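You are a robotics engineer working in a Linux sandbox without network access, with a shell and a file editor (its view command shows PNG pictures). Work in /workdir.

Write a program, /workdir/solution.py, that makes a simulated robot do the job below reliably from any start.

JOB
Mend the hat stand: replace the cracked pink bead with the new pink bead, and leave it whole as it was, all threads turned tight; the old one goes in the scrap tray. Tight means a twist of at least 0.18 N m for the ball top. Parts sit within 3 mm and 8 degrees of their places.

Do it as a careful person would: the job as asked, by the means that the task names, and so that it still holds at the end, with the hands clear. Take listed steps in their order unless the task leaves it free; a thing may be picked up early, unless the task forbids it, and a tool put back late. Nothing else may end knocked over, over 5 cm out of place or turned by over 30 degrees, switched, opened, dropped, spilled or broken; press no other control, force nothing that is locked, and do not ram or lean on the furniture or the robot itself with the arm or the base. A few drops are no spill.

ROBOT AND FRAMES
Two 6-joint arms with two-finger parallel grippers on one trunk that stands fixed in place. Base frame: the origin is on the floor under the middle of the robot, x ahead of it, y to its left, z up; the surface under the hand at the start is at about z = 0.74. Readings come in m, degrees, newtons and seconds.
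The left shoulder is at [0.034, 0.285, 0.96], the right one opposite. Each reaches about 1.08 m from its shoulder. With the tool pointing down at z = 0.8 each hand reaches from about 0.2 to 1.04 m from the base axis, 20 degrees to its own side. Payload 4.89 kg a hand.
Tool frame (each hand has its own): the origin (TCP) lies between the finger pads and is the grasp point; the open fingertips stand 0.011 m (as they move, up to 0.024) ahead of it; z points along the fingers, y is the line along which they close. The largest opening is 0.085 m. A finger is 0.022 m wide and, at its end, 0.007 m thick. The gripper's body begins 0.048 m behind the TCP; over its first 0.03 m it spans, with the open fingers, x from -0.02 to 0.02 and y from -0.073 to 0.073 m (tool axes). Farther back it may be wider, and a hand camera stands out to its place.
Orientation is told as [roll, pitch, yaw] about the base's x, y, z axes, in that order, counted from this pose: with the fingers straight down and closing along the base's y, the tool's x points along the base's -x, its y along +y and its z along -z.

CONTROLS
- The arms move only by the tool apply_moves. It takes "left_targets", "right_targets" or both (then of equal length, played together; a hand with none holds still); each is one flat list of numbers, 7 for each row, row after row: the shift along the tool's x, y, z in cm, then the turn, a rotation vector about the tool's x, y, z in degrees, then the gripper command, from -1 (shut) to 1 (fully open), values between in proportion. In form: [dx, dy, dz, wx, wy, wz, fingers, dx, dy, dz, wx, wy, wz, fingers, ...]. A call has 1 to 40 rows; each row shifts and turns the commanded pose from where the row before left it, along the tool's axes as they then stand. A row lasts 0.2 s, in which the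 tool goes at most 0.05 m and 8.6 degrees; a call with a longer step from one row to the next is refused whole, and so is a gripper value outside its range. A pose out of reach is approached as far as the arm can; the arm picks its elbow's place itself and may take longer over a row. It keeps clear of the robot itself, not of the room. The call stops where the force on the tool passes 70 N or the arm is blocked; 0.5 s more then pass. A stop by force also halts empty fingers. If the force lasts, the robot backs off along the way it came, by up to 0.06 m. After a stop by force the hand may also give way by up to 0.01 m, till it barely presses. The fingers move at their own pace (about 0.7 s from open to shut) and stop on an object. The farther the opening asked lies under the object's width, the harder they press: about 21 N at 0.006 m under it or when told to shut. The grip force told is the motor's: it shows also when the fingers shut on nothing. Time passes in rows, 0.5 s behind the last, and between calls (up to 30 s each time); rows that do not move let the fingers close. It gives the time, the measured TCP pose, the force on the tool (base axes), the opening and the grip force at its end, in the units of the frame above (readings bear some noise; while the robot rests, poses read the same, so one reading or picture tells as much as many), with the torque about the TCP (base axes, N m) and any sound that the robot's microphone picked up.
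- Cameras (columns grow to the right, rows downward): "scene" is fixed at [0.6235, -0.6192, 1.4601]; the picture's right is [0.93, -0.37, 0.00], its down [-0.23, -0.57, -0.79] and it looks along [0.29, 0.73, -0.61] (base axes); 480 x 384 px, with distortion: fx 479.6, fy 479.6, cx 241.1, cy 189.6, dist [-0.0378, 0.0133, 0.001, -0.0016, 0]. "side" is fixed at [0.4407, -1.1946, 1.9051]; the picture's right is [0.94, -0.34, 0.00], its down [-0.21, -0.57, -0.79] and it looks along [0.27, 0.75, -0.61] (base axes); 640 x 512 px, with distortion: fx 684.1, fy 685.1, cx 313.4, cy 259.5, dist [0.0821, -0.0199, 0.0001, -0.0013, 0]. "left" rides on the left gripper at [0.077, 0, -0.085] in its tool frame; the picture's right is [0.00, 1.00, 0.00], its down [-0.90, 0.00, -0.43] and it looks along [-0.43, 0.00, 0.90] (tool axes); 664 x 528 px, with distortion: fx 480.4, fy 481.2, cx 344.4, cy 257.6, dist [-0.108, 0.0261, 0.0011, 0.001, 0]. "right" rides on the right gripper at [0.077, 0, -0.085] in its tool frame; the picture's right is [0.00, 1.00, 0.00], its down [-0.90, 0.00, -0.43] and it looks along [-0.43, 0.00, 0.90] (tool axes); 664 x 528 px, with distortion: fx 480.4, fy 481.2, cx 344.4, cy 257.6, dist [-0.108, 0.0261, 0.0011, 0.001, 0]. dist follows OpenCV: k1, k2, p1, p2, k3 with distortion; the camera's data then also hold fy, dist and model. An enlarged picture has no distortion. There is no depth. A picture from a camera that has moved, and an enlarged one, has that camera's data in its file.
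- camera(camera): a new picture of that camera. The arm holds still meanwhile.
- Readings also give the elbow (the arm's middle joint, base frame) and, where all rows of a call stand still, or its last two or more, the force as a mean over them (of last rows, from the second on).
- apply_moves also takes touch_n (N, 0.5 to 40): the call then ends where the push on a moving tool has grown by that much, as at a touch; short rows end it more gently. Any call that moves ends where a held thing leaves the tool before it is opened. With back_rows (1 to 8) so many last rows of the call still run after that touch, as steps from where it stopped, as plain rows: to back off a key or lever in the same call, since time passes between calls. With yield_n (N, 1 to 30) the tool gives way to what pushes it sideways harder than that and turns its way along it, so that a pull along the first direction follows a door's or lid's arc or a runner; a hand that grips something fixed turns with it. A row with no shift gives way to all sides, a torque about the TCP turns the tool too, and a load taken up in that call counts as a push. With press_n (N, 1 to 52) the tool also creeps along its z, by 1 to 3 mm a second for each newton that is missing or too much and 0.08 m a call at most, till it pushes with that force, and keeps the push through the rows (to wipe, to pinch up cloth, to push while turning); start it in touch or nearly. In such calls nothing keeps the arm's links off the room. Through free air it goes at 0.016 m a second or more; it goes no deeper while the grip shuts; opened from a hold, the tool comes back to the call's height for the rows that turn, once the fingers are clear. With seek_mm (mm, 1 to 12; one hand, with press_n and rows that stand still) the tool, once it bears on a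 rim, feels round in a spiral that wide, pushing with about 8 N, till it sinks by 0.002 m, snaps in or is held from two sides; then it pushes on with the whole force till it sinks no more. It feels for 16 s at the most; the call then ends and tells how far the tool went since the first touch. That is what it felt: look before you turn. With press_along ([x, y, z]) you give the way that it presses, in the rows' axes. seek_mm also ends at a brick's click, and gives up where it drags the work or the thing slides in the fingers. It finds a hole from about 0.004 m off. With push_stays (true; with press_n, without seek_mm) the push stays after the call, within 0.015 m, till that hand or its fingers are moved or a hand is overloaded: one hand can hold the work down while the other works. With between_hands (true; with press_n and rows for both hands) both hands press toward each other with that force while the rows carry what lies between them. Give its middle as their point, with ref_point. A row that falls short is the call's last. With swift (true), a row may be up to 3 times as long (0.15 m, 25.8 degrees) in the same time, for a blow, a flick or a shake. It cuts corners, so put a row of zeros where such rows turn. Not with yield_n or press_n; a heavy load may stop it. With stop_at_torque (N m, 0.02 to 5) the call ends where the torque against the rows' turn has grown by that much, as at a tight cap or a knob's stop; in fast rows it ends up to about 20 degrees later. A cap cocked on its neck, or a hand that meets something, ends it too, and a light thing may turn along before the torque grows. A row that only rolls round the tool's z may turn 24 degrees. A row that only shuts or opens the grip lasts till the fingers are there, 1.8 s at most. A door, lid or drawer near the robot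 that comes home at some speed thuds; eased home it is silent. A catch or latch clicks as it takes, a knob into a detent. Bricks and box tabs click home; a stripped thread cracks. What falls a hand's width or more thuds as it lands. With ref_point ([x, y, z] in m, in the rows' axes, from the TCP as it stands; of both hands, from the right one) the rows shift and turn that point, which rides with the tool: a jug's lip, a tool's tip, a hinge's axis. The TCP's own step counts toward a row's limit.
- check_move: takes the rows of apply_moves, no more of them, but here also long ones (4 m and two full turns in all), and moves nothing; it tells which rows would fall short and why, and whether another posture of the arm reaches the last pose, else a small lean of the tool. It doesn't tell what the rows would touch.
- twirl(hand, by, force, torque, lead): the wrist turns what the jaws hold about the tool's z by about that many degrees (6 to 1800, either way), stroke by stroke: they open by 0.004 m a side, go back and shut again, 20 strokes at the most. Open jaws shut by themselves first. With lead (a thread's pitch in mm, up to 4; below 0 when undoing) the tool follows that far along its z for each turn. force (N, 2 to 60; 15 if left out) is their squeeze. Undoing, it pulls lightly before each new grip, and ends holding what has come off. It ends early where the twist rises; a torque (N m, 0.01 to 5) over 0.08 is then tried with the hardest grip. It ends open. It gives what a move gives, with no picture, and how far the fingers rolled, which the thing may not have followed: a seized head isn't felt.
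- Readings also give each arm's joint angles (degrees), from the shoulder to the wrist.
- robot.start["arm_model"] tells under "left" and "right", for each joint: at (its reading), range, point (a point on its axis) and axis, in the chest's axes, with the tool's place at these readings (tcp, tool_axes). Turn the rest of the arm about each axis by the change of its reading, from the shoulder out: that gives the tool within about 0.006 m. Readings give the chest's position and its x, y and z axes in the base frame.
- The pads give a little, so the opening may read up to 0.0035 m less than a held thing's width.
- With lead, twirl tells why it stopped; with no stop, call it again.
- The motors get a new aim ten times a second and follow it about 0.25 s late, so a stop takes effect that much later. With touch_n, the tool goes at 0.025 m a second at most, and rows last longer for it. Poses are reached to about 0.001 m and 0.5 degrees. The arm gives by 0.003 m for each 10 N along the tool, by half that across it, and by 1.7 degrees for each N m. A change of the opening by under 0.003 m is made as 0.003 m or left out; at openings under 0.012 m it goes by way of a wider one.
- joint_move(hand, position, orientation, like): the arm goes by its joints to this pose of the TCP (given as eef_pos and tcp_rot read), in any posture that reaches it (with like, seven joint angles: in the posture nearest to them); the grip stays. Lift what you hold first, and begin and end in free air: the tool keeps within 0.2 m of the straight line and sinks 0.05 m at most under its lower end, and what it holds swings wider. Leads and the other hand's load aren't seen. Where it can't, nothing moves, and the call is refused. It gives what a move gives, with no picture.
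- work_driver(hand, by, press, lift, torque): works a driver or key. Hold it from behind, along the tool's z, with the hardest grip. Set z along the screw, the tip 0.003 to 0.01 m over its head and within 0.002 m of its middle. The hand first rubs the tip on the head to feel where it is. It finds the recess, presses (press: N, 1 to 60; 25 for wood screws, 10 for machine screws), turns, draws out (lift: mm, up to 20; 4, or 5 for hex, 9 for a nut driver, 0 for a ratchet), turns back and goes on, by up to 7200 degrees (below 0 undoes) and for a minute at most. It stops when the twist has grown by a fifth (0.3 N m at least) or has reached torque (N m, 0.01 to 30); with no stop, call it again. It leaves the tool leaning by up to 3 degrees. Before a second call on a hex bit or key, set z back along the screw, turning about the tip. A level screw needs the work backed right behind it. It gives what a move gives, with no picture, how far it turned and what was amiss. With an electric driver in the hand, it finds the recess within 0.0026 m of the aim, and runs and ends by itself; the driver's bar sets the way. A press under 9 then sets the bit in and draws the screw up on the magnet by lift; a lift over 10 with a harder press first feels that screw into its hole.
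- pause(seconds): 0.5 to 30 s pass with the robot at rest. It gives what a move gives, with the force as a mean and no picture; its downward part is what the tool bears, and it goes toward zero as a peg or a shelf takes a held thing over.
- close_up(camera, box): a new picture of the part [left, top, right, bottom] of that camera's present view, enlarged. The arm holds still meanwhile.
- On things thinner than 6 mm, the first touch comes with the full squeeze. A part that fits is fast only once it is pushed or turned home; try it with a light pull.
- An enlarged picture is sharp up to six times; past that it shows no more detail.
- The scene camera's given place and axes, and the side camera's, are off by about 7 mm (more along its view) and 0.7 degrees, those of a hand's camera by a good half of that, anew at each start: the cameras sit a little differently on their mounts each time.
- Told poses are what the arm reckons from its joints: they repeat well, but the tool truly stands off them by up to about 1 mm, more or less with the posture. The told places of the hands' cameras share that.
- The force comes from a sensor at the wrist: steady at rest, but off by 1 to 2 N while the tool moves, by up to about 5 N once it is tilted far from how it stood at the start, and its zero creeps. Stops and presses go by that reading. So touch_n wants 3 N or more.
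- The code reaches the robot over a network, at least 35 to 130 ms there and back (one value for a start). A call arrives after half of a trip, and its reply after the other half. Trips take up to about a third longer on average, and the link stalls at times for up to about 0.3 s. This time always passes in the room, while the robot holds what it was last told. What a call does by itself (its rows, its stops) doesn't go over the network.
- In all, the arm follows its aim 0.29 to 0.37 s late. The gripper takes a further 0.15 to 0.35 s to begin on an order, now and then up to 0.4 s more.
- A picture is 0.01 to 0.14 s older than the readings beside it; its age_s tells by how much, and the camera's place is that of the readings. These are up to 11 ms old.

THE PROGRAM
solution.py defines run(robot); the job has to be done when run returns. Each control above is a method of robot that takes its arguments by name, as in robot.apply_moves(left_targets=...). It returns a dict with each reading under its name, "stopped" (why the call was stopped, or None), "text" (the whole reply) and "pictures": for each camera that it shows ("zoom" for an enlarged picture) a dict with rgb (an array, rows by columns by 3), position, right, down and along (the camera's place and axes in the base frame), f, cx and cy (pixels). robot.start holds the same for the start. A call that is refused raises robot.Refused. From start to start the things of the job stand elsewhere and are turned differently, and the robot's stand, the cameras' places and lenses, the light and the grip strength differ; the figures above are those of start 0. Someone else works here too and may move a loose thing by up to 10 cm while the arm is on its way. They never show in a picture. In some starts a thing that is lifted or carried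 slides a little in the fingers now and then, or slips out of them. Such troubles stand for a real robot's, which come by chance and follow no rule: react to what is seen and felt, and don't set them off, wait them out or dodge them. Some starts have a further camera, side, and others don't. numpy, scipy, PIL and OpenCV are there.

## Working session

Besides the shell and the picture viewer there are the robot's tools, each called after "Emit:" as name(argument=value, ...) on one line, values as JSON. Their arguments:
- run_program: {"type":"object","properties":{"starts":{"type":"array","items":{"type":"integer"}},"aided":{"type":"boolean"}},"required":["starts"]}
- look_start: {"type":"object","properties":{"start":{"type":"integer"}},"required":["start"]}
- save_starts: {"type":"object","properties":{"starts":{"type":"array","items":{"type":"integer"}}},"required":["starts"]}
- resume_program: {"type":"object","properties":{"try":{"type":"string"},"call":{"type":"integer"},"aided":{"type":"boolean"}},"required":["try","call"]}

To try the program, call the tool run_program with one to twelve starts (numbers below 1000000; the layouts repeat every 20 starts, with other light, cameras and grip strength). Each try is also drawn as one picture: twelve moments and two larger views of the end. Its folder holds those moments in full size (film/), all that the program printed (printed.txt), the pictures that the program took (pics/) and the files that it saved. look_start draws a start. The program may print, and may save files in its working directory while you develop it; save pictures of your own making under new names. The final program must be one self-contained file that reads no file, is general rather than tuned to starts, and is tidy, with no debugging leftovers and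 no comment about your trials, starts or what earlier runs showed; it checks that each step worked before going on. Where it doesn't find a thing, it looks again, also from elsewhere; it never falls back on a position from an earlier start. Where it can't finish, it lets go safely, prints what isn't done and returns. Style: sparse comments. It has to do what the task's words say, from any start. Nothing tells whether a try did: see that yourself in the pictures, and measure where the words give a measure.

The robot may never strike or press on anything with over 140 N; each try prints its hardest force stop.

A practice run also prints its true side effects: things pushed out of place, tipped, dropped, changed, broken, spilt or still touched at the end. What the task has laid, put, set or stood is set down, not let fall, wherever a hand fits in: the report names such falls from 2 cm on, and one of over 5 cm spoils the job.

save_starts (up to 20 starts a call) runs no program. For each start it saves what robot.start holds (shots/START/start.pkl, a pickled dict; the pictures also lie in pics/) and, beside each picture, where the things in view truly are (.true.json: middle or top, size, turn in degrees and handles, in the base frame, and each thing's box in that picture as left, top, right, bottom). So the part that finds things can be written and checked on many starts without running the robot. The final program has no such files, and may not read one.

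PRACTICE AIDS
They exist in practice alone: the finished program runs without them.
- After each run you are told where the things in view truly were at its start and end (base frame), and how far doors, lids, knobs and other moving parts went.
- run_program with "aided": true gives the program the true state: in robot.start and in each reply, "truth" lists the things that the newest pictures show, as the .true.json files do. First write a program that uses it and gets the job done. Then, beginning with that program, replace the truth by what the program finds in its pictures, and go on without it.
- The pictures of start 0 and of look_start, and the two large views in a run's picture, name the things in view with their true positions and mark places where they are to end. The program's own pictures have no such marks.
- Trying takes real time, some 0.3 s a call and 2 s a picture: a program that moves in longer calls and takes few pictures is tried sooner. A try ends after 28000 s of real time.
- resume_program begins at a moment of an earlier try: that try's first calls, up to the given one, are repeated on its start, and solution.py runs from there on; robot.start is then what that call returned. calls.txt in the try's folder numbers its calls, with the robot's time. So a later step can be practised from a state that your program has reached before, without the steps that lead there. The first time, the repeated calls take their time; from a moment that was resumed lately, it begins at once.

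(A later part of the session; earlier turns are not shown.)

```bash
cd /workdir && cat dev/d_job.py
```

```text
class Turner:
    """Turns the ball on the rod, stroke by stroke. The way is 1 to unscrew it and -1 to screw it on."""

    def __init__(self, hands, bench, way):
        self.stand, self.ball, self.way = bench.stand, bench.ball, way
        top = self.stand.tip + UP * (self.ball.half + 0.006)
        # Near the end of its reach the hand has to lean, which leaves room for short strokes only.
        styles = [(0, 150)] + [(p, 60) for p in range(-5, -36, -5)] + [(p, 30) for p in (-25, -30, -35)]
        hands = sorted(hands, key=lambda hand: norm(top - hand.shoulder))
        for (self.pitch, self.sweep), self.hand in itertools.product(styles, hands):
            self.azimuth = self.hand.azimuth(top)
            if self.hand.slack(Pose(top, self.azimuth + self.sweep * np.array([-1, 0, 1]), self.pitch)).min() > 0:
                break
        else:
            raise Setback("the ball top is out of reach")
        self.rate = 8 if self.pitch else 24
        self.start_yaw = self.azimuth - way * self.sweep
        self.most_strokes = 1800 // self.sweep
        self.bias, self.idle_force, self.idle_torque = np.zeros(3), 0.0, 0.0

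    @property
    def push(self):
        return self.hand.reading("force")[2] - self.idle_force

    @property
    def torque(self):
        return abs(self.hand.reading("torque")[2] - self.idle_torque)

    def tare(self):
        self.idle_force, self.idle_torque = self.hand.reading("force")[2], self.hand.reading("torque")[2]

    def follow(self, middle):
        self.stand.place = np.r_[middle[:2], self.stand.place[2]]
        self.stand.lift += middle[2] - self.stand.seat(self.ball)[2]

    def look_from(self, yaw):
        """Turn the open fingers round the ball to this yaw and measure the ball between them."""
        middle = self.stand.seat(self.ball)
        if abs(yaw - self.hand.pose.yaw) > 1:
            self.hand.twist(yaw - self.hand.pose.yaw, self.rate)
        self.hand.settle(Pose(middle, yaw, self.pitch), 0.0008)
        view = self.hand.view(self.hand.picture())
        found = self.hand.spot(view, self.ball, middle + self.bias, UP)
        if not found:
            raise Setback("the ball top is not between the fingers")
        return view, found.place

    def centre(self):
        """Views from three sides cancel the camera's error, which is then known for the last of them."""
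        self.bias = np.zeros(3)
        views, places = zip(*(self.look_from(self.azimuth + self.way * k * self.sweep) for k in (1, 0, -1)))
        middle = self.ball.measure(views, np.mean(places, 0), UP).place
        self.bias = places[-1] - middle
        self.follow(middle)

    def release(self):
        self.hand.set_opening(self.ball.opening)
        self.follow(self.look_from(self.start_yaw)[1] - self.bias)

    def grip(self):
        self.hand.settle(Pose(self.stand.seat(self.ball), self.start_yaw, self.pitch))
        self.tare()
        self.hand.close_on(self.ball)

    def bear(self, force):
        """Press on the ball with this force; it keeps the foot from turning along."""
        for _ in range(3):
            if abs(force - self.push) < 1.5:
                break
            self.hand.nudge(UP * np.clip(0.0003 * (self.push - force), -0.004, 0.004))

    def stroke(self, angle, rate, **options):
        before = self.hand.pose.yaw
        stopped = self.hand.twist(self.way * angle, rate, self.way * angle / 360 * THREAD_LEAD, **options)
        self.stand.lift += (self.hand.pose.yaw - before) / 360 * THREAD_LEAD
        return stopped

    def comes_off(self):
        """Try the ball with a light pull."""
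        self.bear(0)
        self.hand.nudge(UP * 0.003)
        if self.push > -3:
            return True
        self.hand.nudge(-UP * 0.003)
        return False

    def unscrew(self):
        """Ends holding the ball, free of the thread."""
        for count in range(self.most_strokes):
            self.grip()
            if count == 0:
                for force in (14, 22, 30):
                    self.bear(force)
                    self.stroke(18, 4)
                    if self.torque < 0.25:
                        break
            self.bear(4)
            self.stroke(self.azimuth + self.sweep - self.hand.pose.yaw, self.rate)
            if self.stand.lift > THREAD_LENGTH - 0.0005 and self.comes_off():
                return
            self.release()
        raise Setback("the ball top does not come off")

    def tighten(self):
        """Turn in small steps until the twist is high enough. False if the ball is not down yet."""
        self.bear(14)
        self.stroke(25, 2, stop_at_torque=TIGHT - 0.04)
        for _ in range(8):
            torques = []
            for _ in range(4):
                self.hand.pause()
                torques.append(self.torque)
            if np.mean(torques) > TIGHT:
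                return True
            self.stroke(3, 2)
        return False

    def screw_home(self):
        seated = False
        for _ in range(self.most_strokes):
            self.grip()
            if seated:
                seated, tight = False, self.tighten()
            else:
                near = self.stand.lift < 0.0025
                self.bear(9 if near else 4)
                seated, tight = self.stroke(2 * self.sweep, 8 if near else self.rate, stop_at_torque=0.1), False
            self.release()
            if tight:
                return
        raise Setback("the ball top does not get tight")


class Job:
    def __init__(self, robot):
        readings = dict(robot.start)
        self.robot, self.bench = robot, Bench()
        self.stand, self.tray = self.bench.stand, self.bench.tray
        self.hands = [Hand(robot, side, readings) for side in ("left", "right")]
        self.active, self.tight, self.checked = None, False, False

    # Getting about

    def travel(self, hand, goal):
        """Take a hand to a pose, straight or over the things on the table, with the other hand at rest."""
        if self.active not in (None, hand):
            self.travel(self.active, self.active.rest)
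        self.active = hand
        start, top = hand.pose, self.bench.level + ROD_HEIGHT + (0.1 if self.bench.ball in self.stand.stack else 0.065)

        def raised(pose, pull):
            inward = unit((hand.shoulder - pose.place) * [1, 1, 0])
            return pose.shifted(pull * inward + UP * max(top - pose.place[2], 0))

        pulls = sorted(itertools.product((0, 0.04, 0.1, 0.2), repeat=2), key=sum)
        routes = [[raised(start, first), raised(goal, last), goal] for first, last in pulls]
        if norm(goal.place - start.place) < 0.25 or min(start.place[2], goal.place[2]) > self.bench.level + 0.15:
            routes.insert(0, [goal])
        margins = []
        for route in routes:
            margins.append(self.margin(hand, route))
            if margins[-1] >= 0:
                break
        if max(margins) < -0.012:
            raise Setback(f"the {hand.side} hand finds no clear way")
        hand.move(*routes[np.argmax(margins)])
        hand.settle(goal, 0.003)
        self.active = None if goal is hand.rest else hand

    def margin(self, hand, route):
        """By how much a route keeps the gap it should: 25 mm, or less close to its two ends."""
        legs = [between(a, b, 0.008) for a, b in zip([hand.pose, *route], route)]
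        path = Pose(*map(np.concatenate, zip(*legs)))
        room, slack = self.bench.room(hand.balls(path)), hand.slack(path)
        gaps = [room[end] - 0.002 + 0.15 * norm(path.place - path.place[end]) for end in (0, -1)]
        if slack.min() < min(slack[0], 0) - 0.001 or room.min() < min(room[0], room[-1], 0.003) - 0.002:
            return -1.0
        return (room - np.minimum(np.minimum(*gaps), 0.025)).min()

    def withdraw(self, hand):
        """Take the open fingers away from what stands between them."""
        pose = hand.pose
        ways = [pose.shifted(pose.turn @ way) for way in ((0, 0, -0.08), (0.06, 0, -0.005), (-0.06, 0, -0.005))]
        margins = [self.margin(hand, [way]) - 0.01 * k for k, way in enumerate(ways)]
        hand.move(ways[np.argmax(margins)], step=0.02)

    def viewpoint(self, hand, point, offset, yaw, pitch):
        """The free pose nearest to this yaw and pitch that has the point at an offset in the tool's frame."""
        yaws, pitches = map(np.ravel, np.meshgrid(np.r_[yaw, hand.azimuth(point) + YAWS], np.r_[pitch, -45, PITCHES]))
        poses = aimed(point, np.array(offset), yaws, pitches)
        free = (hand.slack(poses) > 0.002) & (self.bench.room(hand.balls(poses)) > 0.008)
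        if not free.any():
            raise Setback(f"the {hand.side} hand cannot get near enough")
        return poses.at(np.where(free, np.abs(yaws - yaw) / 4 + np.abs(pitches - pitch), np.inf).argmin())

    def nearest(self, point):
        return min(self.hands, key=lambda hand: norm(point - hand.shoulder))

    # Looking

    def views(self):
        """Views of the table: from the resting hands, from the fixed cameras, then from closer by."""
        for hand in sorted(self.hands, key=lambda hand: hand is not self.active):
            hand.opening = 0.085
            self.travel(hand, hand.rest)
            yield hand.look()
        for camera in ("scene", "side"):
            if camera in self.robot.start["pictures"]:
                yield View(self.robot.camera(camera=camera)["pictures"][camera])
        for hand, (x, y) in itertools.product(self.hands, ((0.85, 0.1), (0.85, 0.45), (0.55, 0.45), (0.55, 0.1))):
            point = np.array([x, y * hand.sign, self.bench.level])
            self.travel(hand, self.viewpoint(hand, point, (0, 0, 0.36), hand.azimuth(point) + 160 * hand.sign, 25))
            yield hand.look()

    def find_missing(self):
        views = []
        for view in self.views():
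            views.append(view)
            for seen in views[::-1] if self.bench.spots is None else [view]:
                self.bench.seek(seen)
            if self.bench.spots is None and len(views) > 1 and not self.stand.lost:
                self.bench.map_board(views[:2])
            if not self.bench.missing and self.bench.spots is not None:
                return
        for part in self.bench.loose:
            part.mistaken = []
        raise Setback("cannot see the " + " nor the ".join(thing.name for thing in self.bench.missing))

    def calibrate(self):
        for hand in self.hands:
            pictures = [self.robot.start["pictures"][hand.side]]
            for goal in (hand.rest, hand.rest.shifted([0.05, -0.1 * hand.sign, -0.05]), hand.rest):
                self.travel(hand, goal)
                pictures.append(hand.picture())
                if hand.calibrate(pictures):
                    break

    def inspect(self, hand, thing, pose):
        """Measure a thing from a pose. True if it was about where it had been thought to be."""
        before = thing.place
        for turn in (0, 30, -30):
            nearby = aimed(before, (before - pose.place) @ pose.turn, pose.yaw + turn, pose.pitch)
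            if hand.slack(nearby) > 0:
                self.travel(hand, nearby.back(abs(turn) / 1000) if hand.slack(nearby.back(0.03)) > 0 else nearby)
                if self.bench.notice(hand.look(), thing):
                    return norm(thing.place - before) < 0.012
        raise self.bench.lose(thing)

    def examine(self, part):
        """Learn which way up a part lies: from above and, while the ball's hole is hidden, from three sides."""
        hand = self.nearest(part.place)
        for yaw, pitch in ((160 * hand.sign, 25), (100 * hand.sign, -35), (0, -35), (-100 * hand.sign, -35)):
            yaw += hand.azimuth(part.place)
            self.inspect(hand, part, self.viewpoint(hand, part.place, (0, 0, 0.07), yaw, pitch))
            if part.axis_known:
                break

    # Planning grips

    def options(self, hand, part, point, seat, pitches=PITCHES):
        """The poses in which a hand can hold a part at a point, and how good each is."""
        azimuth, on_rod = hand.azimuth(point), norm((point - self.stand.place)[:2]) < 0.01
        yaws, pitches = map(np.ravel, np.meshgrid(azimuth + YAWS, pitches))
        poses = aimed(point, seat, yaws, pitches)
        rise = self.stand.tip[2] + part.half + 0.03 - point[2] if on_rod else 0.05
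        ways = [poses.back(d) for d in (0, 0.02, 0.05, 0.08)] + [poses.shifted(UP * rise * k) for k in (0.5, 1)]
        skip = [part] + self.stand.stack * int(on_rod)
        slack = np.min([hand.slack(way) for way in ways], 0)
        room = np.min([self.bench.room(hand.balls(way, part.opening), skip) for way in ways], 0)
        lean = poses.turn[:, :, 2] @ heading(azimuth)
        merit = (np.minimum(room, 0.012) + 0.2 * np.minimum(room, 0.03) + 0.1 * np.minimum(slack, 0.03) + 0.005 * lean
                 - 2e-4 * np.abs(pitches - 35) - 5e-6 * np.abs(yaws - hand.pose.yaw))
        usable = (slack > 0.003) & (room > -0.001)
        return poses.at(usable), merit[usable]

    @staticmethod
    def misses(part, axes, ends, want):
        """The angles from the wanted axis for a part that is held with each of the axes, at each of the ends."""
        cosines = axes @ (want @ ends.turn).T
        return degrees_of(np.abs(cosines) if part.shape is BEAD else cosines)

    def plan_grip(self, part, goal, want, hands, pitches):
        """The hand and the pose to take a part in, so that it can be set down at the goal the wanted way up."""
        plans = []
        for hand in hands:
            starts, merit = self.options(hand, part, self.bench.where(part), part.seat, pitches)
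            if not len(merit):
                continue
            axes = part.axis @ starts.turn
            if part.shape is BEAD:
                merit -= 10 * (np.abs(axes[:, 1]) > 0.3)
            if goal is not None:
                ends, end_merit = self.options(hand, part, goal, part.seat)
                merit += (end_merit - 0.002 * self.misses(part, axes, ends, want)).max(1) if len(end_merit) else -1
            plans.append((merit.max() + 0.004 * (hand is self.active), hand, starts.at(merit.argmax())))
        if not plans:
            raise Setback(f"no hand can get at the {part.name}")
        return max(plans, key=lambda plan: plan[0])[1:]

    def plan_end(self, hand, point, want=UP):
        ends, merit = self.options(hand, hand.load, point, hand.seat)
        if not len(merit):
            raise Setback(f"the {hand.side} hand cannot take the {hand.load.name} to its place")
        return ends.at((merit - 0.002 * self.misses(hand.load, hand.load_axis, ends, want)).argmax())

    # Taking and leaving parts

    def reach_in(self, hand, part, grip):
        """Bring the open fingers round a part and centre them on it by sight."""
        found = Sighting(1.0, self.bench.where(part), part.axis)
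        if hand.move(aimed(found.place, part.seat, grip.yaw, grip.pitch), step=0.02, touch_n=7):
            raise Setback(f"the fingers met something on the way to the {part.name}")
        for _ in range(3):
            guess, found = found.place, hand.spot(hand.view(hand.picture()), part, found.place, found.axis)
            if not found:
                raise Setback(f"the {part.name} is not between the fingers")
            hand.settle(aimed(found.place, part.seat, grip.yaw, grip.pitch), 0.0005)
            if norm(found.place - guess) < 0.004:
                break
        return found

    def fetch(self, part, goal, want=UP, hands=None, pitches=PITCHES):
        """Take a part up, clear of the rod or the board, and return the hand that has it."""
        on_rod, looked = part in self.stand.stack, None
        for _ in range(6):
            hand, grip = self.plan_grip(part, goal, want, hands or self.hands, pitches)
            if looked is hand and np.hypot(grip.yaw - hand.pose.yaw, grip.pitch - hand.pose.pitch) < 25:
                break
            hand.opening = part.opening
            looked = hand if self.inspect(hand, self.stand if on_rod else part, grip.back(0.08)) else None
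        else:
            raise Setback(f"the {part.name} does not stay in its place")
        self.travel(hand, grip.back(0.06))
        found = self.reach_in(hand, part, grip)
        hand.close_on(part)
        self.carry(hand, part, found)
        return hand

    def carry(self, hand, part, found):
        hand.hold(part, found)
        self.bench.take(part)
        self.lift(hand)

    def lift(self, hand):
        on_rod = norm((hand.held - self.stand.place)[:2]) < 0.015
        height = (self.stand.tip[2] + 0.025 if on_rod else self.bench.level + 0.045) + hand.load.half
        for _ in range(3):
            if hand.held[2] > height - 0.006:
                return
            point, pose = np.r_[hand.held[:2], height], hand.pose
            straight = pose.shifted(point - hand.held)
            hand.move(straight if hand.slack(straight) > 0 else self.viewpoint(hand, point, hand.seat, *pose[1:]),
                      step=0.01)
            hand.look()
        raise Setback(f"the {hand.load.name} does not come up")

    def set_down(self, hand, floor, want=UP):
        part = hand.load
        grip = self.plan_end(hand, floor + UP * part.radius, want)
        self.travel(hand, grip.shifted(UP * 0.045))
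        hand.look()
        point = floor + UP * part.rest_height(hand.turn @ hand.load_axis)
        hand.move(aimed(point + UP * 0.012, hand.seat, grip.yaw, grip.pitch), step=0.015)
        if not hand.move(aimed(point - UP * 0.016, hand.seat, grip.yaw, grip.pitch), step=0.002, touch_n=4):
            raise Setback(f"the {part.name} finds nothing to stand on")
        if hand.held[2] > point[2] + 0.014:
            raise Setback(f"something is in the way of the {part.name}")
        hand.let_go()
        if part.tilt(part.axis) < 18:
            part.axis = UP
        self.bench.loose.append(part)
        self.withdraw(hand)
        self.inspect(hand, part, hand.pose)

    def parking(self, part, hand):
        return self.bench.free_spot(part, [hand, self.nearest(self.destination(part))])

    def destination(self, part):
        return self.tray.place + UP * (TRAY_FLOOR + part.half) if part is self.bench.cracked else self.stand.seat(part)

    def park(self, hand, want=UP):
        spot = self.parking(hand.load, hand)
        for _ in range(3):
            grip = self.plan_end(hand, spot + UP * hand.load.radius, want)
            self.travel(hand, self.viewpoint(hand, spot, (0, 0, 0.205), grip.yaw, grip.pitch))
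            self.bench.notice(hand.look())
            before, spot = spot, self.parking(hand.load, hand)
            if norm(spot - before) < 0.04:
                break
        self.set_down(hand, spot, want)

    def sight_rod(self, hand, plan):
        """Look past the held part at the rod, from beside the pose that the plan gives for it."""
        for _ in range(4):
            grip = plan()
            if self.inspect(hand, self.stand, self.viewpoint(hand, self.stand.tip, (0.05, 0, 0.06), *grip[1:])):
                return grip
        raise Setback("the hat stand does not stay in its place")

    def thread(self, hand, plan, within, **touch):
        """Lower the held part over the rod's tip until it is seated."""
        part = hand.load
        for miss in np.r_[np.zeros((2, 3)), 0.002 * circle(UP, 4)]:
            _, yaw, pitch = self.sight_rod(hand, plan)
            over = self.stand.tip + UP * part.half + miss
            self.travel(hand, self.viewpoint(hand, over + UP * 0.018, hand.seat, yaw, pitch))
            hand.look()
            if part.tilt(orient(yaw, pitch) @ hand.load_axis) > 5:
                raise Setback(f"the {part.name} sits askew in the fingers")
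            if hand.slack(aimed(over + UP * 0.004, hand.seat, yaw, pitch)) < -0.002:
                raise Setback(f"the {part.name} sits too low in the fingers")
            hand.settle(aimed(over + UP * 0.004, hand.seat, yaw, pitch))
            seat = self.stand.seat(part) + miss
            hand.move(aimed(seat - UP * 0.005, hand.seat, yaw, pitch), **touch)
            hand.look()
            if hand.held[2] < seat[2] + within:
                return
            self.lift(hand)
        raise Setback(f"the {part.name} does not go on the rod")

    def reach_ball(self, way):
        ball = self.bench.ball
        for _ in range(4):
            turner = Turner(self.hands, self.bench, way)
            hand, middle = turner.hand, self.stand.seat(ball)
            hand.opening = ball.opening
            if self.inspect(hand, self.stand, self.viewpoint(hand, middle, (0, 0, 0.085), turner.azimuth, -35)):
                self.travel(hand, self.viewpoint(hand, self.stand.seat(ball), (0, 0, 0.06), turner.azimuth, -30))
                turner.follow(self.reach_in(hand, ball, Pose(middle, turner.azimuth, turner.pitch)).place)
                return turner
        raise Setback("the hat stand does not stay in its place")

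    # The steps

    def take_ball_off(self):
        turner = self.reach_ball(1)
        turner.centre()
        if not self.bench.level_known:
            self.stand.place, self.stand.lift = self.stand.place + UP * self.stand.lift, 0.0
            self.bench.level, self.bench.level_known = self.stand.place[2], True
        self.tight = False
        turner.unscrew()
        self.stand.lift = THREAD_LENGTH
        self.carry(turner.hand, turner.ball, Sighting(1.0, turner.hand.pose.place, UP))
        self.park(turner.hand)

    def take_bead_off(self):
        part = self.stand.stack[-1]
        self.park(self.fetch(part, self.parking(part, self.nearest(self.stand.place)) + UP * part.half))

    def scrap(self):
        hand = self.fetch(self.bench.cracked, self.destination(self.bench.cracked))
        for _ in range(4):
            grip = self.plan_end(hand, self.destination(hand.load))
            if self.inspect(hand, self.tray, self.viewpoint(hand, self.tray.place, (0, 0, 0.205), *grip[1:])):
                return self.set_down(hand, self.tray.place + UP * TRAY_FLOOR)
        raise Setback("the scrap tray does not stay in its place")

    def stand_up(self, part):
        """Turn a part that has rolled back upright. A ball whose hole is hidden is turned to show it."""
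        self.examine(part)
        if not part.axis_known or part.tilt(part.axis) > 10:
            hand = self.nearest(part.place)
            want = UP if part.axis_known else heading(hand.azimuth(part.place) + 40 * hand.sign)
            self.park(self.fetch(part, self.parking(part, hand) + UP * part.radius, want), want)

    def put_bead_on(self, part):
        hand = self.fetch(part, self.stand.seat(part))
        self.thread(hand, lambda: self.plan_end(hand, self.stand.seat(part)), 0.004, step=0.003, touch_n=9)
        hand.let_go()
        part.axis = UP
        self.stand.stack.append(part)
        self.withdraw(hand)
        self.inspect(hand, self.stand, hand.pose)

    def put_ball_on(self):
        ball, turner = self.bench.ball, Turner(self.hands, self.bench, -1)
        hand, pitch = turner.hand, turner.pitch
        if not len(self.options(hand, ball, ball.place, ball.seat, [pitch])[1]):
            return self.park(self.fetch(ball, self.parking(ball, hand) + UP * ball.half))
        self.fetch(ball, None, hands=[hand], pitches=[pitch])
        self.stand.lift = THREAD_LENGTH

        def plan():
            nonlocal turner
            turner = Turner([hand], self.bench, -1)
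            if turner.pitch < pitch:
                raise Setback("the ball top needs another grip")
            if turner.pitch > pitch:
                turner.pitch, turner.sweep, turner.start_yaw, turner.rate = pitch, 30, turner.azimuth + 30, 8
            turner.tare()
            return Pose(self.stand.tip, turner.start_yaw, pitch)

        self.thread(hand, plan, 0.0015, step=0.001, touch_n=5)
        turner.stroke(2 * turner.sweep, 8, pivot=hand.seat)
        if turner.comes_off():
            raise Setback("the thread of the ball top does not take")
        hand.let_go()
        self.stand.stack.append(ball)
        turner.follow(ball.place)
        self.screw_home(turner)

    def screw_home(self, turner):
        turner.centre()
        turner.screw_home()
        self.withdraw(turner.hand)
        self.tight = True

    def check(self):
        """Look the finished work over."""
        for thing in (self.stand, self.bench.cracked):
            hand = self.nearest(thing.place)
            point = self.stand.seat(self.bench.new) if thing is self.stand else thing.place
            self.inspect(hand, thing, self.viewpoint(hand, point, (0, 0, 0.2), hand.azimuth(point), -30))
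        self.checked = True

    def next_step(self):
        bench, stack = self.bench, self.stand.stack
        whole = stack[:2] + [bench.new, bench.teal, bench.ball]
        if bench.missing or bench.spots is None:
            return self.find_missing
        if stack != whole[:len(stack)] or self.tight and self.stand.lift > 0.0025:
            if stack[-1] is bench.ball:
                return self.take_ball_off
            return self.scrap if stack[-1] is bench.cracked else self.take_bead_off
        if not self.tray.holds(bench.cracked.place):
            return self.scrap
        if stack != whole:
            part = whole[len(stack)]
            if not part.axis_known or part.tilt(part.axis) > 10:
                return lambda: self.stand_up(part)
            return self.put_ball_on if part is bench.ball else lambda: self.put_bead_on(part)
        if not self.tight:
            return lambda: self.screw_home(self.reach_ball(-1))
        return None if self.checked else self.check

    def recover(self):
        """After a setback: set down what is still held, note what slipped away, and get the fingers clear."""
        hand = self.active
        if hand is None:
            return
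        part, hand.load = hand.load, None
        hand.pause(2)
        if part and hand.gripping():
            hand.load = part
            hand.look()
            self.lift(hand)
            return self.park(hand)
        if part:
            part.lost, part.axis, part.axis_known, part.mistaken = True, UP, part.shape is BEAD, []
            self.bench.loose.append(part)
        hand.set_opening(max(hand.opening, 0.07))
        if self.bench.room(hand.balls(between(hand.pose, hand.pose, 1))).min() < 0.03:
            self.withdraw(hand)

    def finish(self):
        """Leave nothing in the fingers and take the hand away."""
        hand = self.active
        if hand and hand.load:
            hand.move(hand.pose.shifted(UP * (self.bench.level - hand.held[2])), step=0.003, touch_n=5)
            hand.let_go()
            self.withdraw(hand)
        if hand:
            self.travel(hand, hand.rest)

    def undone(self):
        bench, stack = self.bench, self.stand.stack
        scrapped = bench.cracked in bench.known and self.tray in bench.known and self.tray.holds(bench.cracked.place)
        return [text for done, text in ((scrapped, "the cracked bead is not in the scrap tray"),
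                                        (stack[2:3] == [bench.new], "the new bead is not on the stand"),
                                        (stack[3:4] == [bench.teal], "the teal bead is not in its place"),
                                        (self.tight, "the ball top is not screwed back on")) if not done]

    def attempt(self, action):
        try:
            action()
            return True
        except (Setback, self.robot.Refused) as setback:
            print(f"Setback: {setback}")
            return False

    def run(self):
        self.attempt(self.calibrate)
        failures = 0
        for _ in range(60):
            step = self.next_step()
            if step is None or failures > 12:
                break
            if not self.attempt(step):
                failures += 1
                any(self.attempt(self.recover) for _ in range(3))
        self.attempt(self.finish)
        undone = self.undone()
        print("Not done: " + "; ".join(undone) if undone else "The hat stand is mended.")


def run(robot):
    Job(robot).run()
```

```bash
cd /workdir && cat dev/e_dbg.py; cat dev/t2.py; cat dev/data.py; ls runs
```

```text
# ---- dev only
import time, traceback, functools
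np.set_printoptions(precision=1, suppress=True, linewidth=220)
TRUTH, DBG = {}, dict(n=0, t0=time.time(), job=None)
NAMES = {"new pink bead": "pink bead", "hat stand": "hat stand foot"}
def terr(name, place):
    t = TRUTH.get(NAMES.get(name, name))
    if not t or place is None: return ""
    return f" err{(np.array(place) - t['centre'])[:3 if 'stand' not in name and 'tray' not in name else 2] * 1000} tilt{t['tilt']}"
def log(*a):
    j = DBG["job"]; print(f"[{DBG['n']} t={j.hands[0].readings['clock']:.0f} r={time.time() - DBG['t0']:.0f}]", *a, flush=True)
class Spy:
    def __init__(s, robot): s._r = robot; s.start = robot.start; s.Refused = robot.Refused
    def __getattr__(s, name):
        def f(**kw):
            rep = getattr(s._r, name)(**kw); DBG["n"] += 1
            for o in rep.get("truth") or []: TRUTH[o["name"]] = o
            extra = [l for l in rep["text"].split("\n") if "sound" in l.lower() or "heard" in l.lower()]
            if extra: log("   SOUND", extra)
            return rep
        return f
def wrapm(cls, name, before=None, after=None):
    f = getattr(cls, name)
    @functools.wraps(f)
    def g(s, *a, **k):
        if before: before(s, *a, **k)
        r = f(s, *a, **k)
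        if after: after(s, r, *a, **k)
        return r
    setattr(cls, name, g)
def ps(p): return f"{p.place * 1000} y{p.yaw:.0f} p{p.pitch:.0f}"
for n in ("find_missing", "take_ball_off", "take_bead_off", "scrap", "stand_up", "put_bead_on", "put_ball_on", "screw_home", "check", "recover", "finish", "examine", "park"):
    wrapm(Job, n, before=lambda s, *a, n=n, **k: log("==", n, *[getattr(x, "name", "") for x in a]))
wrapm(Job, "plan_grip", after=lambda s, r, part, *a: log("  plan", part.name, r[0].side, ps(r[1])))
wrapm(Job, "set_down", before=lambda s, hand, floor, *a: log("  set_down at", floor * 1000))
wrapm(Bench, "put", after=lambda s, r, thing, found: log("  put", thing.name, found.place * 1000, f"s{found.share:.2f} ax{np.round(found.axis, 2).tolist()}", terr(thing.name, found.place)))
def _spot(s, r, view, part, place, axis):
    log("    spot", part.name, r and f"tool{(r.place - s.reading('eef_pos')) @ s.turn * 1000} at{r.place * 1000} s{r.share:.2f} tilt{part.tilt(r.axis):.1f}" + terr(part.name, r.place), f"w{s.reading('width')} F{s.reading('force')}")
wrapm(Hand, "spot", after=_spot)
wrapm(Hand, "calibrate", after=lambda s, r, *a: log("calib", s.side, r, s.camera_eye * 1000))
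wrapm(Hand, "let_go", before=lambda s: log("  let_go", s.held * 1000, "F", s.reading("force")))
wrapm(Turner, "centre", after=lambda s, r: log("  centre", s.hand.side, s.pitch, s.sweep, s.stand.seat(s.ball) * 1000, "bias", s.bias * 1000, terr("ball top", s.stand.seat(s.ball))))
def yaws(): return [TRUTH.get(n, {}).get("yaw") for n in ("ball top", "hat stand foot")]
wrapm(Turner, "stroke", after=lambda s, r, angle, rate, **k: log(f"  stroke {angle:.0f}@{rate} stop={r} yaw{s.hand.pose.yaw - s.azimuth:.0f} lift{s.stand.lift * 1000:.2f} push{s.push:.1f} T{s.torque:.2f} F{s.hand.reading('force')}", yaws()))
wrapm(Turner, "comes_off", after=lambda s, r: log("  comes_off", r, f"{s.push:.1f}"))
wrapm(Turner, "tighten", after=lambda s, r: log("  tighten", r, f"T{s.torque:.2f}"))
_fh = find_hole
def find_hole(view, middle):
    r = _fh(view, middle)
    if r is not None: log("  HOLE", np.round(r, 2).tolist(), "tilt", degrees_of(-r[2]))
    return r
_att = Job.attempt
def attempt(s, action):
    r = _att(s, action)
    if not r: log("^^^ setback")
    return r
Job.attempt = attempt
import pickle, copy
DUMP = []
def _dump(s, view, wanted=None):
    if len(DUMP) < 70:
        DUMP.append(dict(n=DBG["n"], jpg=cv2.imencode(".png", np.clip(view.rgb, 0, 255).astype(np.uint8))[1], view={k: getattr(view, k) for k in ("eye", "axes", "focal", "middle", "dist")}, open=np.packbits(view.open > 0),
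                         wanted=wanted and wanted.name, level=s.level, level_known=s.level_known, lift=s.stand.lift, stack=[p.name for p in s.stand.stack], things={t.name: (t.place, t.axis, t.lost) for t in s.things}, truth=copy.deepcopy(TRUTH)))
wrapm(Bench, "notice", before=_dump, after=lambda s, r, view, wanted=None: wanted and not r and log("  NOT SEEN", wanted.name))
wrapm(Bench, "seek", before=_dump)
def run(robot):
    job = DBG["job"] = Job(Spy(robot))
    try: job.run()
    except Exception: traceback.print_exc(file=__import__("sys").stdout)
    log("end"); pickle.dump(DUMP, open("dump.pkl", "wb"))
from data import *
for run in sys.argv[1:]:
    print(run); txt=open(run+'/printed.txt').read(); side=re.search(r'centre (\w+)',txt)[1]
    for d,v,b in dumps(run):
        if d['wanted']!='hat stand' or d['n']>450: continue
        st=b.stand; r=b.find(v,st); tcp=v.eye-d['R']@d['E'][side]
        if not r: print(d['n'],'none'); continue
        def contour(view,place,turn):
            shift=place-tcp; un=View.__new__(View); un.eye=tcp+turn.T@(view.eye-place)
            p,n=st.contour(un,r.place,None); return place+(p-tcp)@turn.T, n@turn.T
        out=[]
        for zs in (0.0002,0.002):
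            p,T,s=fit([v],contour,tcp,np.eye(3),[0.004,0.004,zs,0.01,0.01,1e-4],(5,3,3,2),near=1.6)
            rv=d['R'].T@Rotation.from_matrix(T).as_rotvec(degrees=True); out.append(f"foot{(r.place+T.T@(p-tcp))*1000} rot{rv} s{s:.2f}")
        print(d['n'],len(st.stack),'tip@',(st.tip-tcp)@d['R']*1000//1,'plain',r.place[:2]*1000,round(r.share,2),*out,d['truth'].get('hat stand foot',{}).get('centre')[:2])
    print(*[l[:130] for l in txt.split('\n')[:400] if 'centre' in l or (re.search('spot (teal|cracked).*w0.06',l))][:7],sep='\n')
import sys,glob,json,pickle,time; sys.path.insert(0,'dev')
from sol import *
np.set_printoptions(precision=2,suppress=True,linewidth=200)
A0=np.array([[0,1,0],[-0.9026,0,-0.4304],[-0.4304,0,0.9026]]); E0=np.array([0.07685,0,-0.0846])
def load(path):
    d = json.load(open(path + '.json')); d['rgb'] = cv2.imread(path + '.png')[..., ::-1]; return d
def mount(pics,w=0.0851):
    pic=dict(pics[0],rgb=np.mean([p['rgb'] for p in pics],0)); v=View(pic,E0,A0)
    p,T,s=fit([v],lambda v,p,T:finger_edges(v,p,T,w),np.zeros(3),np.eye(3),[0.003]*3+[0.004]*3,(35,14,6,3),True)
    return (E0-p)@T,A0@T,s
def hview(pic,p,R,m): return View(pic,p+R@m[0],m[1]@R.T)
def pose_of(pic):
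    R=np.array([pic[k] for k in ('right','down','along')]).T@A0; return np.array(pic['position'])-R@E0,R
def getview(run,n,side):
    fs=sorted(glob.glob(f'{run}/pics/*_{side}.png'))[:2]; m=mount([load(f[:-4]) for f in fs])
    pic=load(f'{run}/pics/{n:03d}_{side}'); return hview(pic,*pose_of(pic),m)
def draw(v,pts,col=(0,255,0),im=None):
    im=v.rgb.astype(np.uint8).copy() if im is None else im
    for u in v.project(pts): cv2.circle(im,tuple(np.round(u).astype(int)),1,col,-1)
    return im
def mont(ims,cols,w=400,out='my/a.png'):
    ims=[cv2.resize(i,(w,int(w*ims[0].shape[0]/ims[0].shape[1])),interpolation=cv2.INTER_AREA) for i in ims]
    while len(ims)%cols: ims.append(ims[0]*0)
    cv2.imwrite(out,np.vstack([np.hstack(ims[i:i+cols]) for i in range(0,len(ims),cols)])[...,::-1])
import re
def dumps(run):
    txt=open(run+'/printed.txt').read(); E={m[0]:np.array(m[1].split(),float)/1000 for m in re.findall(r'calib (\w+) True \[([^\]]*)\]',txt)}
    for d in pickle.load(open(run+'/dump.pkl','rb')):
        rgb=cv2.imdecode(d['jpg'],1); w=d['view']
        v=View(dict(rgb=rgb,f=w['focal'][0],fy=w['focal'][1],cx=w['middle'][0],cy=w['middle'][1],dist=w['dist']),w['eye'],w['axes'])
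        v.rgb=rgb.astype(np.float32); v.tone=np.log(v.rgb+10); v.red,v.blue=(v.tone[...,k]-v.tone[...,1] for k in (0,2))
        v.open=np.unpackbits(d['open'])[:rgb.shape[0]*rgb.shape[1]].reshape(rgb.shape[:2]).astype(np.float32)
        b=Bench(); allp={p.name:p for p in b.stand.stack+b.loose}; b.stand.stack=[allp[n] for n in d['stack']]; b.loose=[allp[n] for n in d['things'] if n in allp]
        for t in b.things: t.place,t.axis,t.lost=d['things'][t.name]
        b.level,b.level_known,b.stand.lift=d['level'],d['level_known'],d['lift']
        d['R']=v.axes.T@A0; d['E']=E
        yield d,v,b
002_start0
003_start0
004_start0
005_start0
006_start0
006_start3
007_start21
007_start23
007_start25
007_start27
007_start29
007_start30
007_start32
007_start34
007_start35
007_start36
007_start38
007_start39
008_start0
009_start1
009_start16
009_start3
009_start9
```

```bash
cd /workdir && grep -n "put_ball_on" runs/009_start1/printed.txt | head; awk '/== put_ball_on/{f=1} f{print; c++} c>75{exit}' runs/009_start1/printed.txt | cut -c1-200; ls runs/009_start1; sed -n 1,200p dev/p5.py | tail -60
```

```text
86:[266 t=376 r=542] == put_ball_on
[266 t=376 r=542] == put_ball_on
[266 t=376 r=542]   plan ball top left [842.6 297.3 775.6] y161 p0
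[269 t=380 r=545]   put ball top [842.9 297.3 775.3] s0.88 ax[0.0, 0.0, 1.0]  err[0.9 0.3 0.3] tilt0
[269 t=380 r=545]   plan ball top left [842.9 297.3 775.3] y161 p0
[273 t=385 r=549]     spot ball top tool[-0.3  0.2  1.6] at[842.9 297.1 774.1] s0.86 tilt0.0 err[ 0.9  0.1 -0.9] tilt0 w0.0696 F[ 0.3 -0.1  0.2]
[279 t=393 r=557]     spot ball top tool[-0.5  0.   0.9] at[842.3 297.1 817.7] s0.64 tilt0.1 err[ 0.3  0.1 -1.3] tilt0 w0.0544 F[ 0.7  0.2 -0.1]
[282 t=396 r=560]     spot ball top tool[-0.5  0.   1.1] at[831.9 190.2 979.8] s0.73 tilt0.5 err[-0.1  0.2 -1.2] tilt0 w0.0544 F[0.7 0.2 0.5]
[282 t=396 r=561]   put hat stand [870.7 158.7 748.4] s0.86 ax[0.0, 0.0, 1.0]  err[-0.3  0.7] tilt0
[285 t=399 r=564]     spot ball top tool[-0.6  0.   1.3] at[870.4 158.9 963.9] s0.75 tilt0.0 err[ 0.4 -0.1 -1.1] tilt0 w0.0544 F[-0.2  0.4 -0.7]
[292 t=408 r=578]     spot ball top tool[-0.4  0.   1.3] at[870.4 158.  943.1] s0.73 tilt0.5 err[ 0.4  0.  -0.9] tilt0 w0.0544 F[ 0.1 -0.1  1.3]
[293 t=417 r=606]   stroke 300@8 stop=False yaw-149 lift6.96 push-3.0 T0.01 F[-0.2 -0.7 -3.1] [167.0, -117.0]
[296 t=421 r=618]   comes_off False -0.8
[296 t=421 r=618]   let_go [870.9 158.9 942. ] F [ 0.9  0.8 -0.9]
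[297 t=423 r=620] == screw_home 
[302 t=427 r=624]     spot ball top tool[ 0.4 -0.5 -0. ] at[871.  158.8 942.1] s0.85 tilt0.0 err[ 0.  -0.2 -0.9] tilt0 w0.0692 F[0.7 0.3 1. ]
[305 t=431 r=626]     spot ball top tool[0.5 0.1 0. ] at[870.9 159.  942.2] s0.82 tilt0.0 err[-0.1  0.  -0.8] tilt0 w0.0692 F[0.3 0.8 0.3]
[308 t=434 r=629]     spot ball top tool[-0.3  0.2  0.2] at[871.  158.9 942. ] s0.76 tilt0.0 err[ 0.  -0.1 -1. ] tilt0 w0.0692 F[ 0.9 -0.4  0.5]
[308 t=434 r=629]   centre left 0 150 [871.  158.9 942.1] bias [ 0.  -0.  -0.1]  err[ 0.  -0.1 -0.9] tilt0
[316 t=448 r=655]   stroke 300@24 stop=False yaw-150 lift4.99 push4.2 T0.02 F[ 0.9 -0.4  5.5] [-133.0, -117.0]
[321 t=455 r=662]     spot ball top tool[-0.3 -0.5  0.3] at[870.9 158.8 941.2] s0.78 tilt0.0 err[-0.1 -0.2 -0.8] tilt0 w0.0692 F[0.6 0.  0.9]
[328 t=468 r=688]   stroke 300@24 stop=False yaw-150 lift4.19 push3.9 T0.04 F[2.5 0.9 4.7] [-74.0, -117.0]
[333 t=476 r=695]     spot ball top tool[-0.1 -0.1  0.1] at[870.7 158.9 940. ] s0.82 tilt0.0 err[-0.3 -0.1 -1. ] tilt0 w0.0692 F[0.7 0.2 0.3]
[336 t=484 r=718]   stroke 300@24 stop=False yaw-150 lift3.06 push4.4 T0.03 F[2.4 1.  4.7] [-14.0, -117.0]
[341 t=492 r=726]     spot ball top tool[ 0.2 -0.4 -0.2] at[870.8 158.8 939. ] s0.80 tilt0.0 err[-0.2 -0.2 -1. ] tilt0 w0.0692 F[0.6 0.3 0.4]
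[348 t=503 r=748]   stroke 300@24 stop=False yaw-150 lift2.03 push5.0 T0.01 F[1.4 0.6 5.1] [46.0, -117.0]
[354 t=512 r=756]     spot ball top tool[-0.5 -0.4  0.3] at[871.  158.9 938. ] s0.76 tilt0.0 err[-0.  -0.1 -1. ] tilt0 w0.0692 F[0.  0.  0.3]
[363 t=531 r=803]   stroke 300@8 stop=False yaw-150 lift0.98 push5.3 T0.04 F[0.4 0.2 6. ] [106.0, -117.0]
[369 t=540 r=812]     spot ball top tool[ 0.3 -0.2  0.4] at[870.8 158.7 937. ] s0.82 tilt0.0 err[-0.2 -0.3 -1. ] tilt0 w0.0692 F[0.5 0.3 0.2]
[378 t=559 r=861]   stroke 300@8 stop=False yaw-150 lift-0.01 push5.0 T0.03 F[-1.4  2.   5.8] [165.0, -117.0]
[383 t=567 r=868]     spot ball top tool[ 0.1 -0.5  0.2] at[871.  158.7 936. ] s0.80 tilt0.0 err[-0.  -0.3 -1. ] tilt0 w0.0688 F[ 0.7  0.8 -0.1]
[392 t=580 r=894]   stroke 300@8 stop=True yaw83 lift-0.22 push0.8 T0.05 F[1.6 2.1 1.1] [98.0, -117.0]
[397 t=585 r=898]     spot ball top tool[-0.3  0.3 -0.4] at[870.7 158.7 935.9] s0.76 tilt0.0 err[-0.3 -0.3 -1.1] tilt0 w0.0688 F[ 1.1 -0.2  0.3]
[406 t=599 r=923]   stroke 25@2 stop=True yaw140 lift-0.08 push1.9 T0.16 F[0.6 0.  2.5] [88.0, -117.0]
[411 t=605 r=938]   stroke 3@2 stop=False yaw137 lift-0.09 push0.0 T0.21 F[0.6 0.3 0.6] [85.0, -119.0]
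[416 t=611 r=952]   stroke 3@2 stop=False yaw134 lift-0.10 push-0.4 T0.18 F[0.4 0.1 0.2] [82.0, -122.0]
[421 t=616 r=965]   stroke 3@2 stop=False yaw132 lift-0.11 push-0.6 T0.21 F[0.6 0.  0. ] [79.0, -125.0]
[426 t=622 r=978]   stroke 3@2 stop=False yaw128 lift-0.12 push-0.4 T0.18 F[0.3 0.4 0.2] [76.0, -128.0]
[431 t=628 r=991]   stroke 3@2 stop=False yaw126 lift-0.13 push-0.1 T0.14 F[ 0.3 -0.4  0.5] [73.0, -130.0]
[436 t=634 r=1004]   stroke 3@2 stop=False yaw123 lift-0.14 push-0.7 T0.17 F[ 0.3  0.7 -0.1] [70.0, -133.0]
[441 t=640 r=1016]   stroke 3@2 stop=False yaw119 lift-0.15 push-0.6 T0.10 F[-0.3  0.8  0. ] [67.0, -136.0]
[446 t=645 r=1029]   stroke 3@2 stop=False yaw116 lift-0.16 push-0.2 T0.10 F[ 1.6 -0.4  0.4] [64.0, -139.0]
[446 t=645 r=1029]   tighten False T0.10
[451 t=650 r=1034]     spot ball top tool[ 0.8 -0.1  0.7] at[871.4 158.5 935.6] s0.79 tilt0.0 err[ 0.4  0.5 -1.4] tilt0 w0.0688 F[0.9 0.5 0.1]
[460 t=662 r=1053]   stroke 300@8 stop=True yaw149 lift-0.39 push1.0 T0.20 F[0.7 0.5 1.6] [64.0, -135.0]
[463 t=664 r=1056]     spot ball top tool[-0.4  0.1 -0.3] at[871.2 158.4 935.5] s0.83 tilt0.0 err[ 0.2  0.4 -1.5] tilt0 w0.0688 F[ 0.9 -0.2  0.7]
[472 t=676 r=1074]   stroke 25@2 stop=True yaw149 lift-0.49 push0.3 T0.12 F[ 0.6 -0.3  0.9] [65.0, -134.0]
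[477 t=682 r=1086]   stroke 3@2 stop=False yaw147 lift-0.50 push-0.4 T0.16 F[ 1.2 -0.4  0.2] [63.0, -136.0]
[482 t=688 r=1098]   stroke 3@2 stop=False yaw143 lift-0.51 push0.5 T0.14 F[0.7 0.3 1.1] [60.0, -139.0]
[487 t=693 r=1110]   stroke 3@2 stop=False yaw141 lift-0.52 push-0.5 T0.12 F[ 0.5 -0.1  0.1] [57.0, -142.0]
[492 t=699 r=1123]   stroke 3@2 stop=False yaw138 lift-0.53 push-0.4 T0.18 F[0.2 0.  0.2] [54.0, -145.0]
[497 t=705 r=1136]   stroke 3@2 stop=False yaw135 lift-0.54 push-0.2 T0.13 F[ 0.2 -0.6  0.4] [51.0, -148.0]
[502 t=710 r=1149]   stroke 3@2 stop=False yaw131 lift-0.55 push0.0 T0.07 F[ 0.6 -0.1  0.6] [48.0, -151.0]
[507 t=716 r=1161]   stroke 3@2 stop=False yaw129 lift-0.56 push0.2 T0.08 F[ 1.  -0.5  0.8] [45.0, -154.0]
[512 t=722 r=1173]   stroke 3@2 stop=False yaw126 lift-0.57 push0.5 T0.10 F[1.  0.  1.1] [42.0, -157.0]
[512 t=722 r=1173]   tighten False T0.10
[517 t=727 r=1178]     spot ball top tool[ 0.4 -0.2 -0.7] at[871.7 158.5 935.7] s0.80 tilt0.0 err[-0.3  0.5 -1.3] tilt0 w0.0696 F[ 1.3 -0.2  0.4]
[526 t=738 r=1196]   stroke 300@8 stop=True yaw150 lift-0.26 push0.0 T0.17 F[ 1.2 -0.4  0.8] [39.0, -159.0]
[530 t=742 r=1201]     spot ball top tool[-0.4 -0.7  0.5] at[872.  159.  935.5] s0.84 tilt0.0 err[ 0.   0.  -1.5] tilt0 w0.0692 F[ 0.6 -0.3  0.4]
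[539 t=754 r=1221]   stroke 25@2 stop=True yaw150 lift-0.47 push0.8 T0.13 F[ 1.6 -0.3  1.4] [38.0, -158.0]
[544 t=759 r=1235]   stroke 3@2 stop=False yaw148 lift-0.48 push0.6 T0.16 F[0.6 0.7 1.2] [36.0, -161.0]
[549 t=765 r=1250]   stroke 3@2 stop=False yaw145 lift-0.49 push-0.2 T0.19 F[ 0.9 -0.1  0.4] [32.0, -164.0]
[554 t=771 r=1263]   stroke 3@2 stop=False yaw142 lift-0.50 push-0.3 T0.17 F[ 0.2 -0.7  0.3] [29.0, -167.0]
[559 t=777 r=1276]   stroke 3@2 stop=False yaw139 lift-0.51 push-0.3 T0.22 F[-0.3  0.1  0.3] [26.0, -170.0]
[564 t=782 r=1289]   stroke 3@2 stop=False yaw135 lift-0.52 push0.3 T0.13 F[ 0.6 -0.8  0.9] [23.0, -173.0]
[569 t=788 r=1302]   stroke 3@2 stop=False yaw132 lift-0.53 push0.1 T0.18 F[ 0.2 -0.5  0.7] [20.0, -176.0]
[574 t=794 r=1313]   stroke 3@2 stop=False yaw130 lift-0.54 push0.1 T0.20 F[-0.2 -0.7  0.7] [17.0, -178.0]
[579 t=800 r=1327]   stroke 3@2 stop=False yaw127 lift-0.55 push-0.2 T0.18 F[ 0.8 -0.1  0.4] [14.0, 179.0]
[579 t=800 r=1327]   tighten False T0.18
[584 t=804 r=1331]     spot ball top tool[-0.4 -1.1 -0.5] at[872.4 159.6 935.7] s0.81 tilt0.0 err[ 0.4 -0.4 -1.3] tilt0 w0.0688 F[ 0.7 -0.3  0.7]
Setback: the ball top does not get tight
[584 t=804 r=1331] ^^^ setback
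[584 t=804 r=1331] == recover
[590 t=817 r=1339]   put hat stand [873.6 159.8 748.2] s0.95 ax[0.0, 0.0, 1.0]  err[ 1.6 -0.2] tilt0
[594 t=823 r=1344]     spot ball top tool[ 0.7 -0.4 -0.1] at[872.5 160.1 935.8] s0.87 tilt0.4 err[ 0.5  0.1 -1.2] tilt0 w0.0688 F[ 0.9 -0.3  1.2]
[598 t=828 r=1346] == screw_home 
[602 t=832 r=1350]     spot ball top tool[0.5 0.5 0.1] at[872.6 159.8 935.6] s0.82 tilt0.0 err[ 0.6 -0.2 -1.4] tilt0 w0.0688 F[ 0.3 -0.5  0.4]
calls.txt
dump.pkl
film
film.png
pics
printed.txt
solution.py
            if max(posture(a.side,c+UP*0.013,rot(az+y,P))[0] for y in (-H,H))<0.805: break
    print('pitch',P,'reach',posture(a.side,c+UP*0.013,rot(az,P)))
    u=np.array([np.cos(np.radians(az)),np.sin(np.radians(az)),0])
    def approach():
        a.go([*(c-u*0.09)[:2],1.0],az,P,w=0.085); a.go(c-u*0.09); 
    for i in range(3):
        approach(); q=fresh(b,'ball top',a)
        if np.linalg.norm((q-c)[:2])<0.003: break
        print('MOVED stand',c,q); c[:2]=q[:2]; a.go(a.p+UP*0.07)
    print('truth in move', len(a.go(c,step=0.02).get('truth') or []), list(b.last['pictures']))
    z=c[2]; tot=0
    for k in range(25):
        a.grip(0.066); turn(a,az-H-a.yaw,tail=0); settle(a,np.array([c[0],c[1],z]),pitch=P); a.grip(0)
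        a.send([[*(a.R.T@UP*-(0.3 if k==0 else 0.1)),0,0,0,-1]]+[[0]*6+[-1]]*2)
        if k==0: a.say('pressed'); turn(a,30,rate=4,tail=0); a.send([[*(a.R.T@UP*0.2),0,0,0,-1]])
        d=2*H-(30 if k==0 else 0); tot+=2*H; z+=0.00125*2*H/360
        turn(a,d,0.00125*2*H/360,tail=3); f0=a.get('force')[2]
        if k%3==0 or tot>2000: b.cam('scene'); a.say(f'turned {tot}',TH)
        if tot>1750:
            z0=a.p[2]; a.send([[*(a.R.T@UP*0.22),0,0,0,-1]]+[[0]*6+[-1]]*3); print('   pull',tot,f0,a.get('force')[2],round(a.p[2]-z0,4))
            if a.p[2]-z0>0.0012 and a.get('force')[2]>f0-5: 
                if tot>=2350: break
            a.send([[*(a.R.T@UP*-0.12),0,0,0,-1]])
    a.go([*a.p[:2],0.951],step=0.003); inhand(b,a,'ball top','off'); a.go(a.p-u*0.03,az,P); inhand(b,a,'ball top','back')
    fresh(b,'scrap'); fresh(b,'pink bead')
    taken=[(b.T('hat stand foot'),0.06),(b.T('scrap'),0.07),(b.T('pink bead'),0.025)]
    s1=spot(b,a,taken); taken.append((s1,0.03)); s2=spot(b,a,taken); print('spots',s1,s2)
    put(b,a,'ball top',s1,0.026,az_of(a.side,s1),P)
    pick_bead(b,a,'teal bead'); put(b,a,'teal bead',s2,0.018,upyaw(a,s2),35)
    cur=a
    def use(*ps):
        nonlocal cur
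        n=min((b.left,b.right),key=lambda x:max(rho(x.side,p) for p in ps)-(0.08 if x is cur else 0))
        if n is not cur: home(cur)
        cur=n; return n
    h=use(c,fresh(b,'scrap')); pick_bead(b,h,'cracked pink bead'); t=fresh(b,'scrap'); put(b,h,'cracked pink bead',t,0.018,upyaw(h,t),35)
    h=use(c,fresh(b,'pink bead')); pick_bead(b,h,'pink bead'); thread(b,h,'pink bead',0.857)
    if cur is not a: home(cur)
    pick_bead(b,a,'teal bead'); thread(b,a,'teal bead',0.893)
    for i in range(3):
        p=fresh(b,'ball top'); p[2]=0.7735; a.go([*a.p[:2],0.99]); a.go([*(p-u*0.03)[:2],0.99],az_of(a.side,p),P,w=0.085); a.go(p+UP*0.07)
        if np.linalg.norm((fresh(b,'ball top',a)-p)[:2])<0.003: break
        print('MOVED ball')
    a.go(p,step=0.02); settle(a,p,pitch=P); a.grip(0); inhand(b,a,'ball top','grip'); a.go([*(p-u*0.02)[:2],0.952],step=0.03); inhand(b,a,'ball top','lift')
    c=fresh(b,'hat stand foot'); c[2]=0.952
    a.go(c-u*0.03,az+H,P,step=0.03); inhand(b,a,'ball top','carried'); c[2]=0.949; settle(a,c,pitch=P); inhand(b,a,'ball top','over')
    a.go(c-UP*0.012,step=0.001,touch_n=5); b.cam('scene'); a.say('sit',TH)
    z=a.p[2]; tot=0
    for k in range(30):
        a.send([[*(a.R.T@UP*-0.12),0,0,0,-1]]+[[0]*6+[-1]]*2)
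        y0=a.yaw; rep=turn(a,-2*H,-0.00125*2*H/360,tail=3,stop_at_torque=0.1,rate=12 if P==0 else 8); tot+=y0-a.yaw
        if k%3==0 or rep['stopped']: b.cam('scene'); a.say(f'screwed {tot:.0f}',TH)
        if rep['stopped']: break
        z-=0.00125*2*H/360
        a.grip(0.066); turn(a,az+H-a.yaw,tail=0); settle(a,np.array([c[0],c[1],z]),pitch=P); a.grip(0)
    a.send([[*(a.R.T@UP*-0.4),0,0,0,-1]]+[[0]*6+[-1]]*3)
    for k in range(12):
        turn(a,-4,tail=4); b.cam('scene'); a.say('tight',TH)
        if a.get('torque')[2]>0.3: break
    a.grip(0.085); a.go(a.p-u*0.1); home(a)
```

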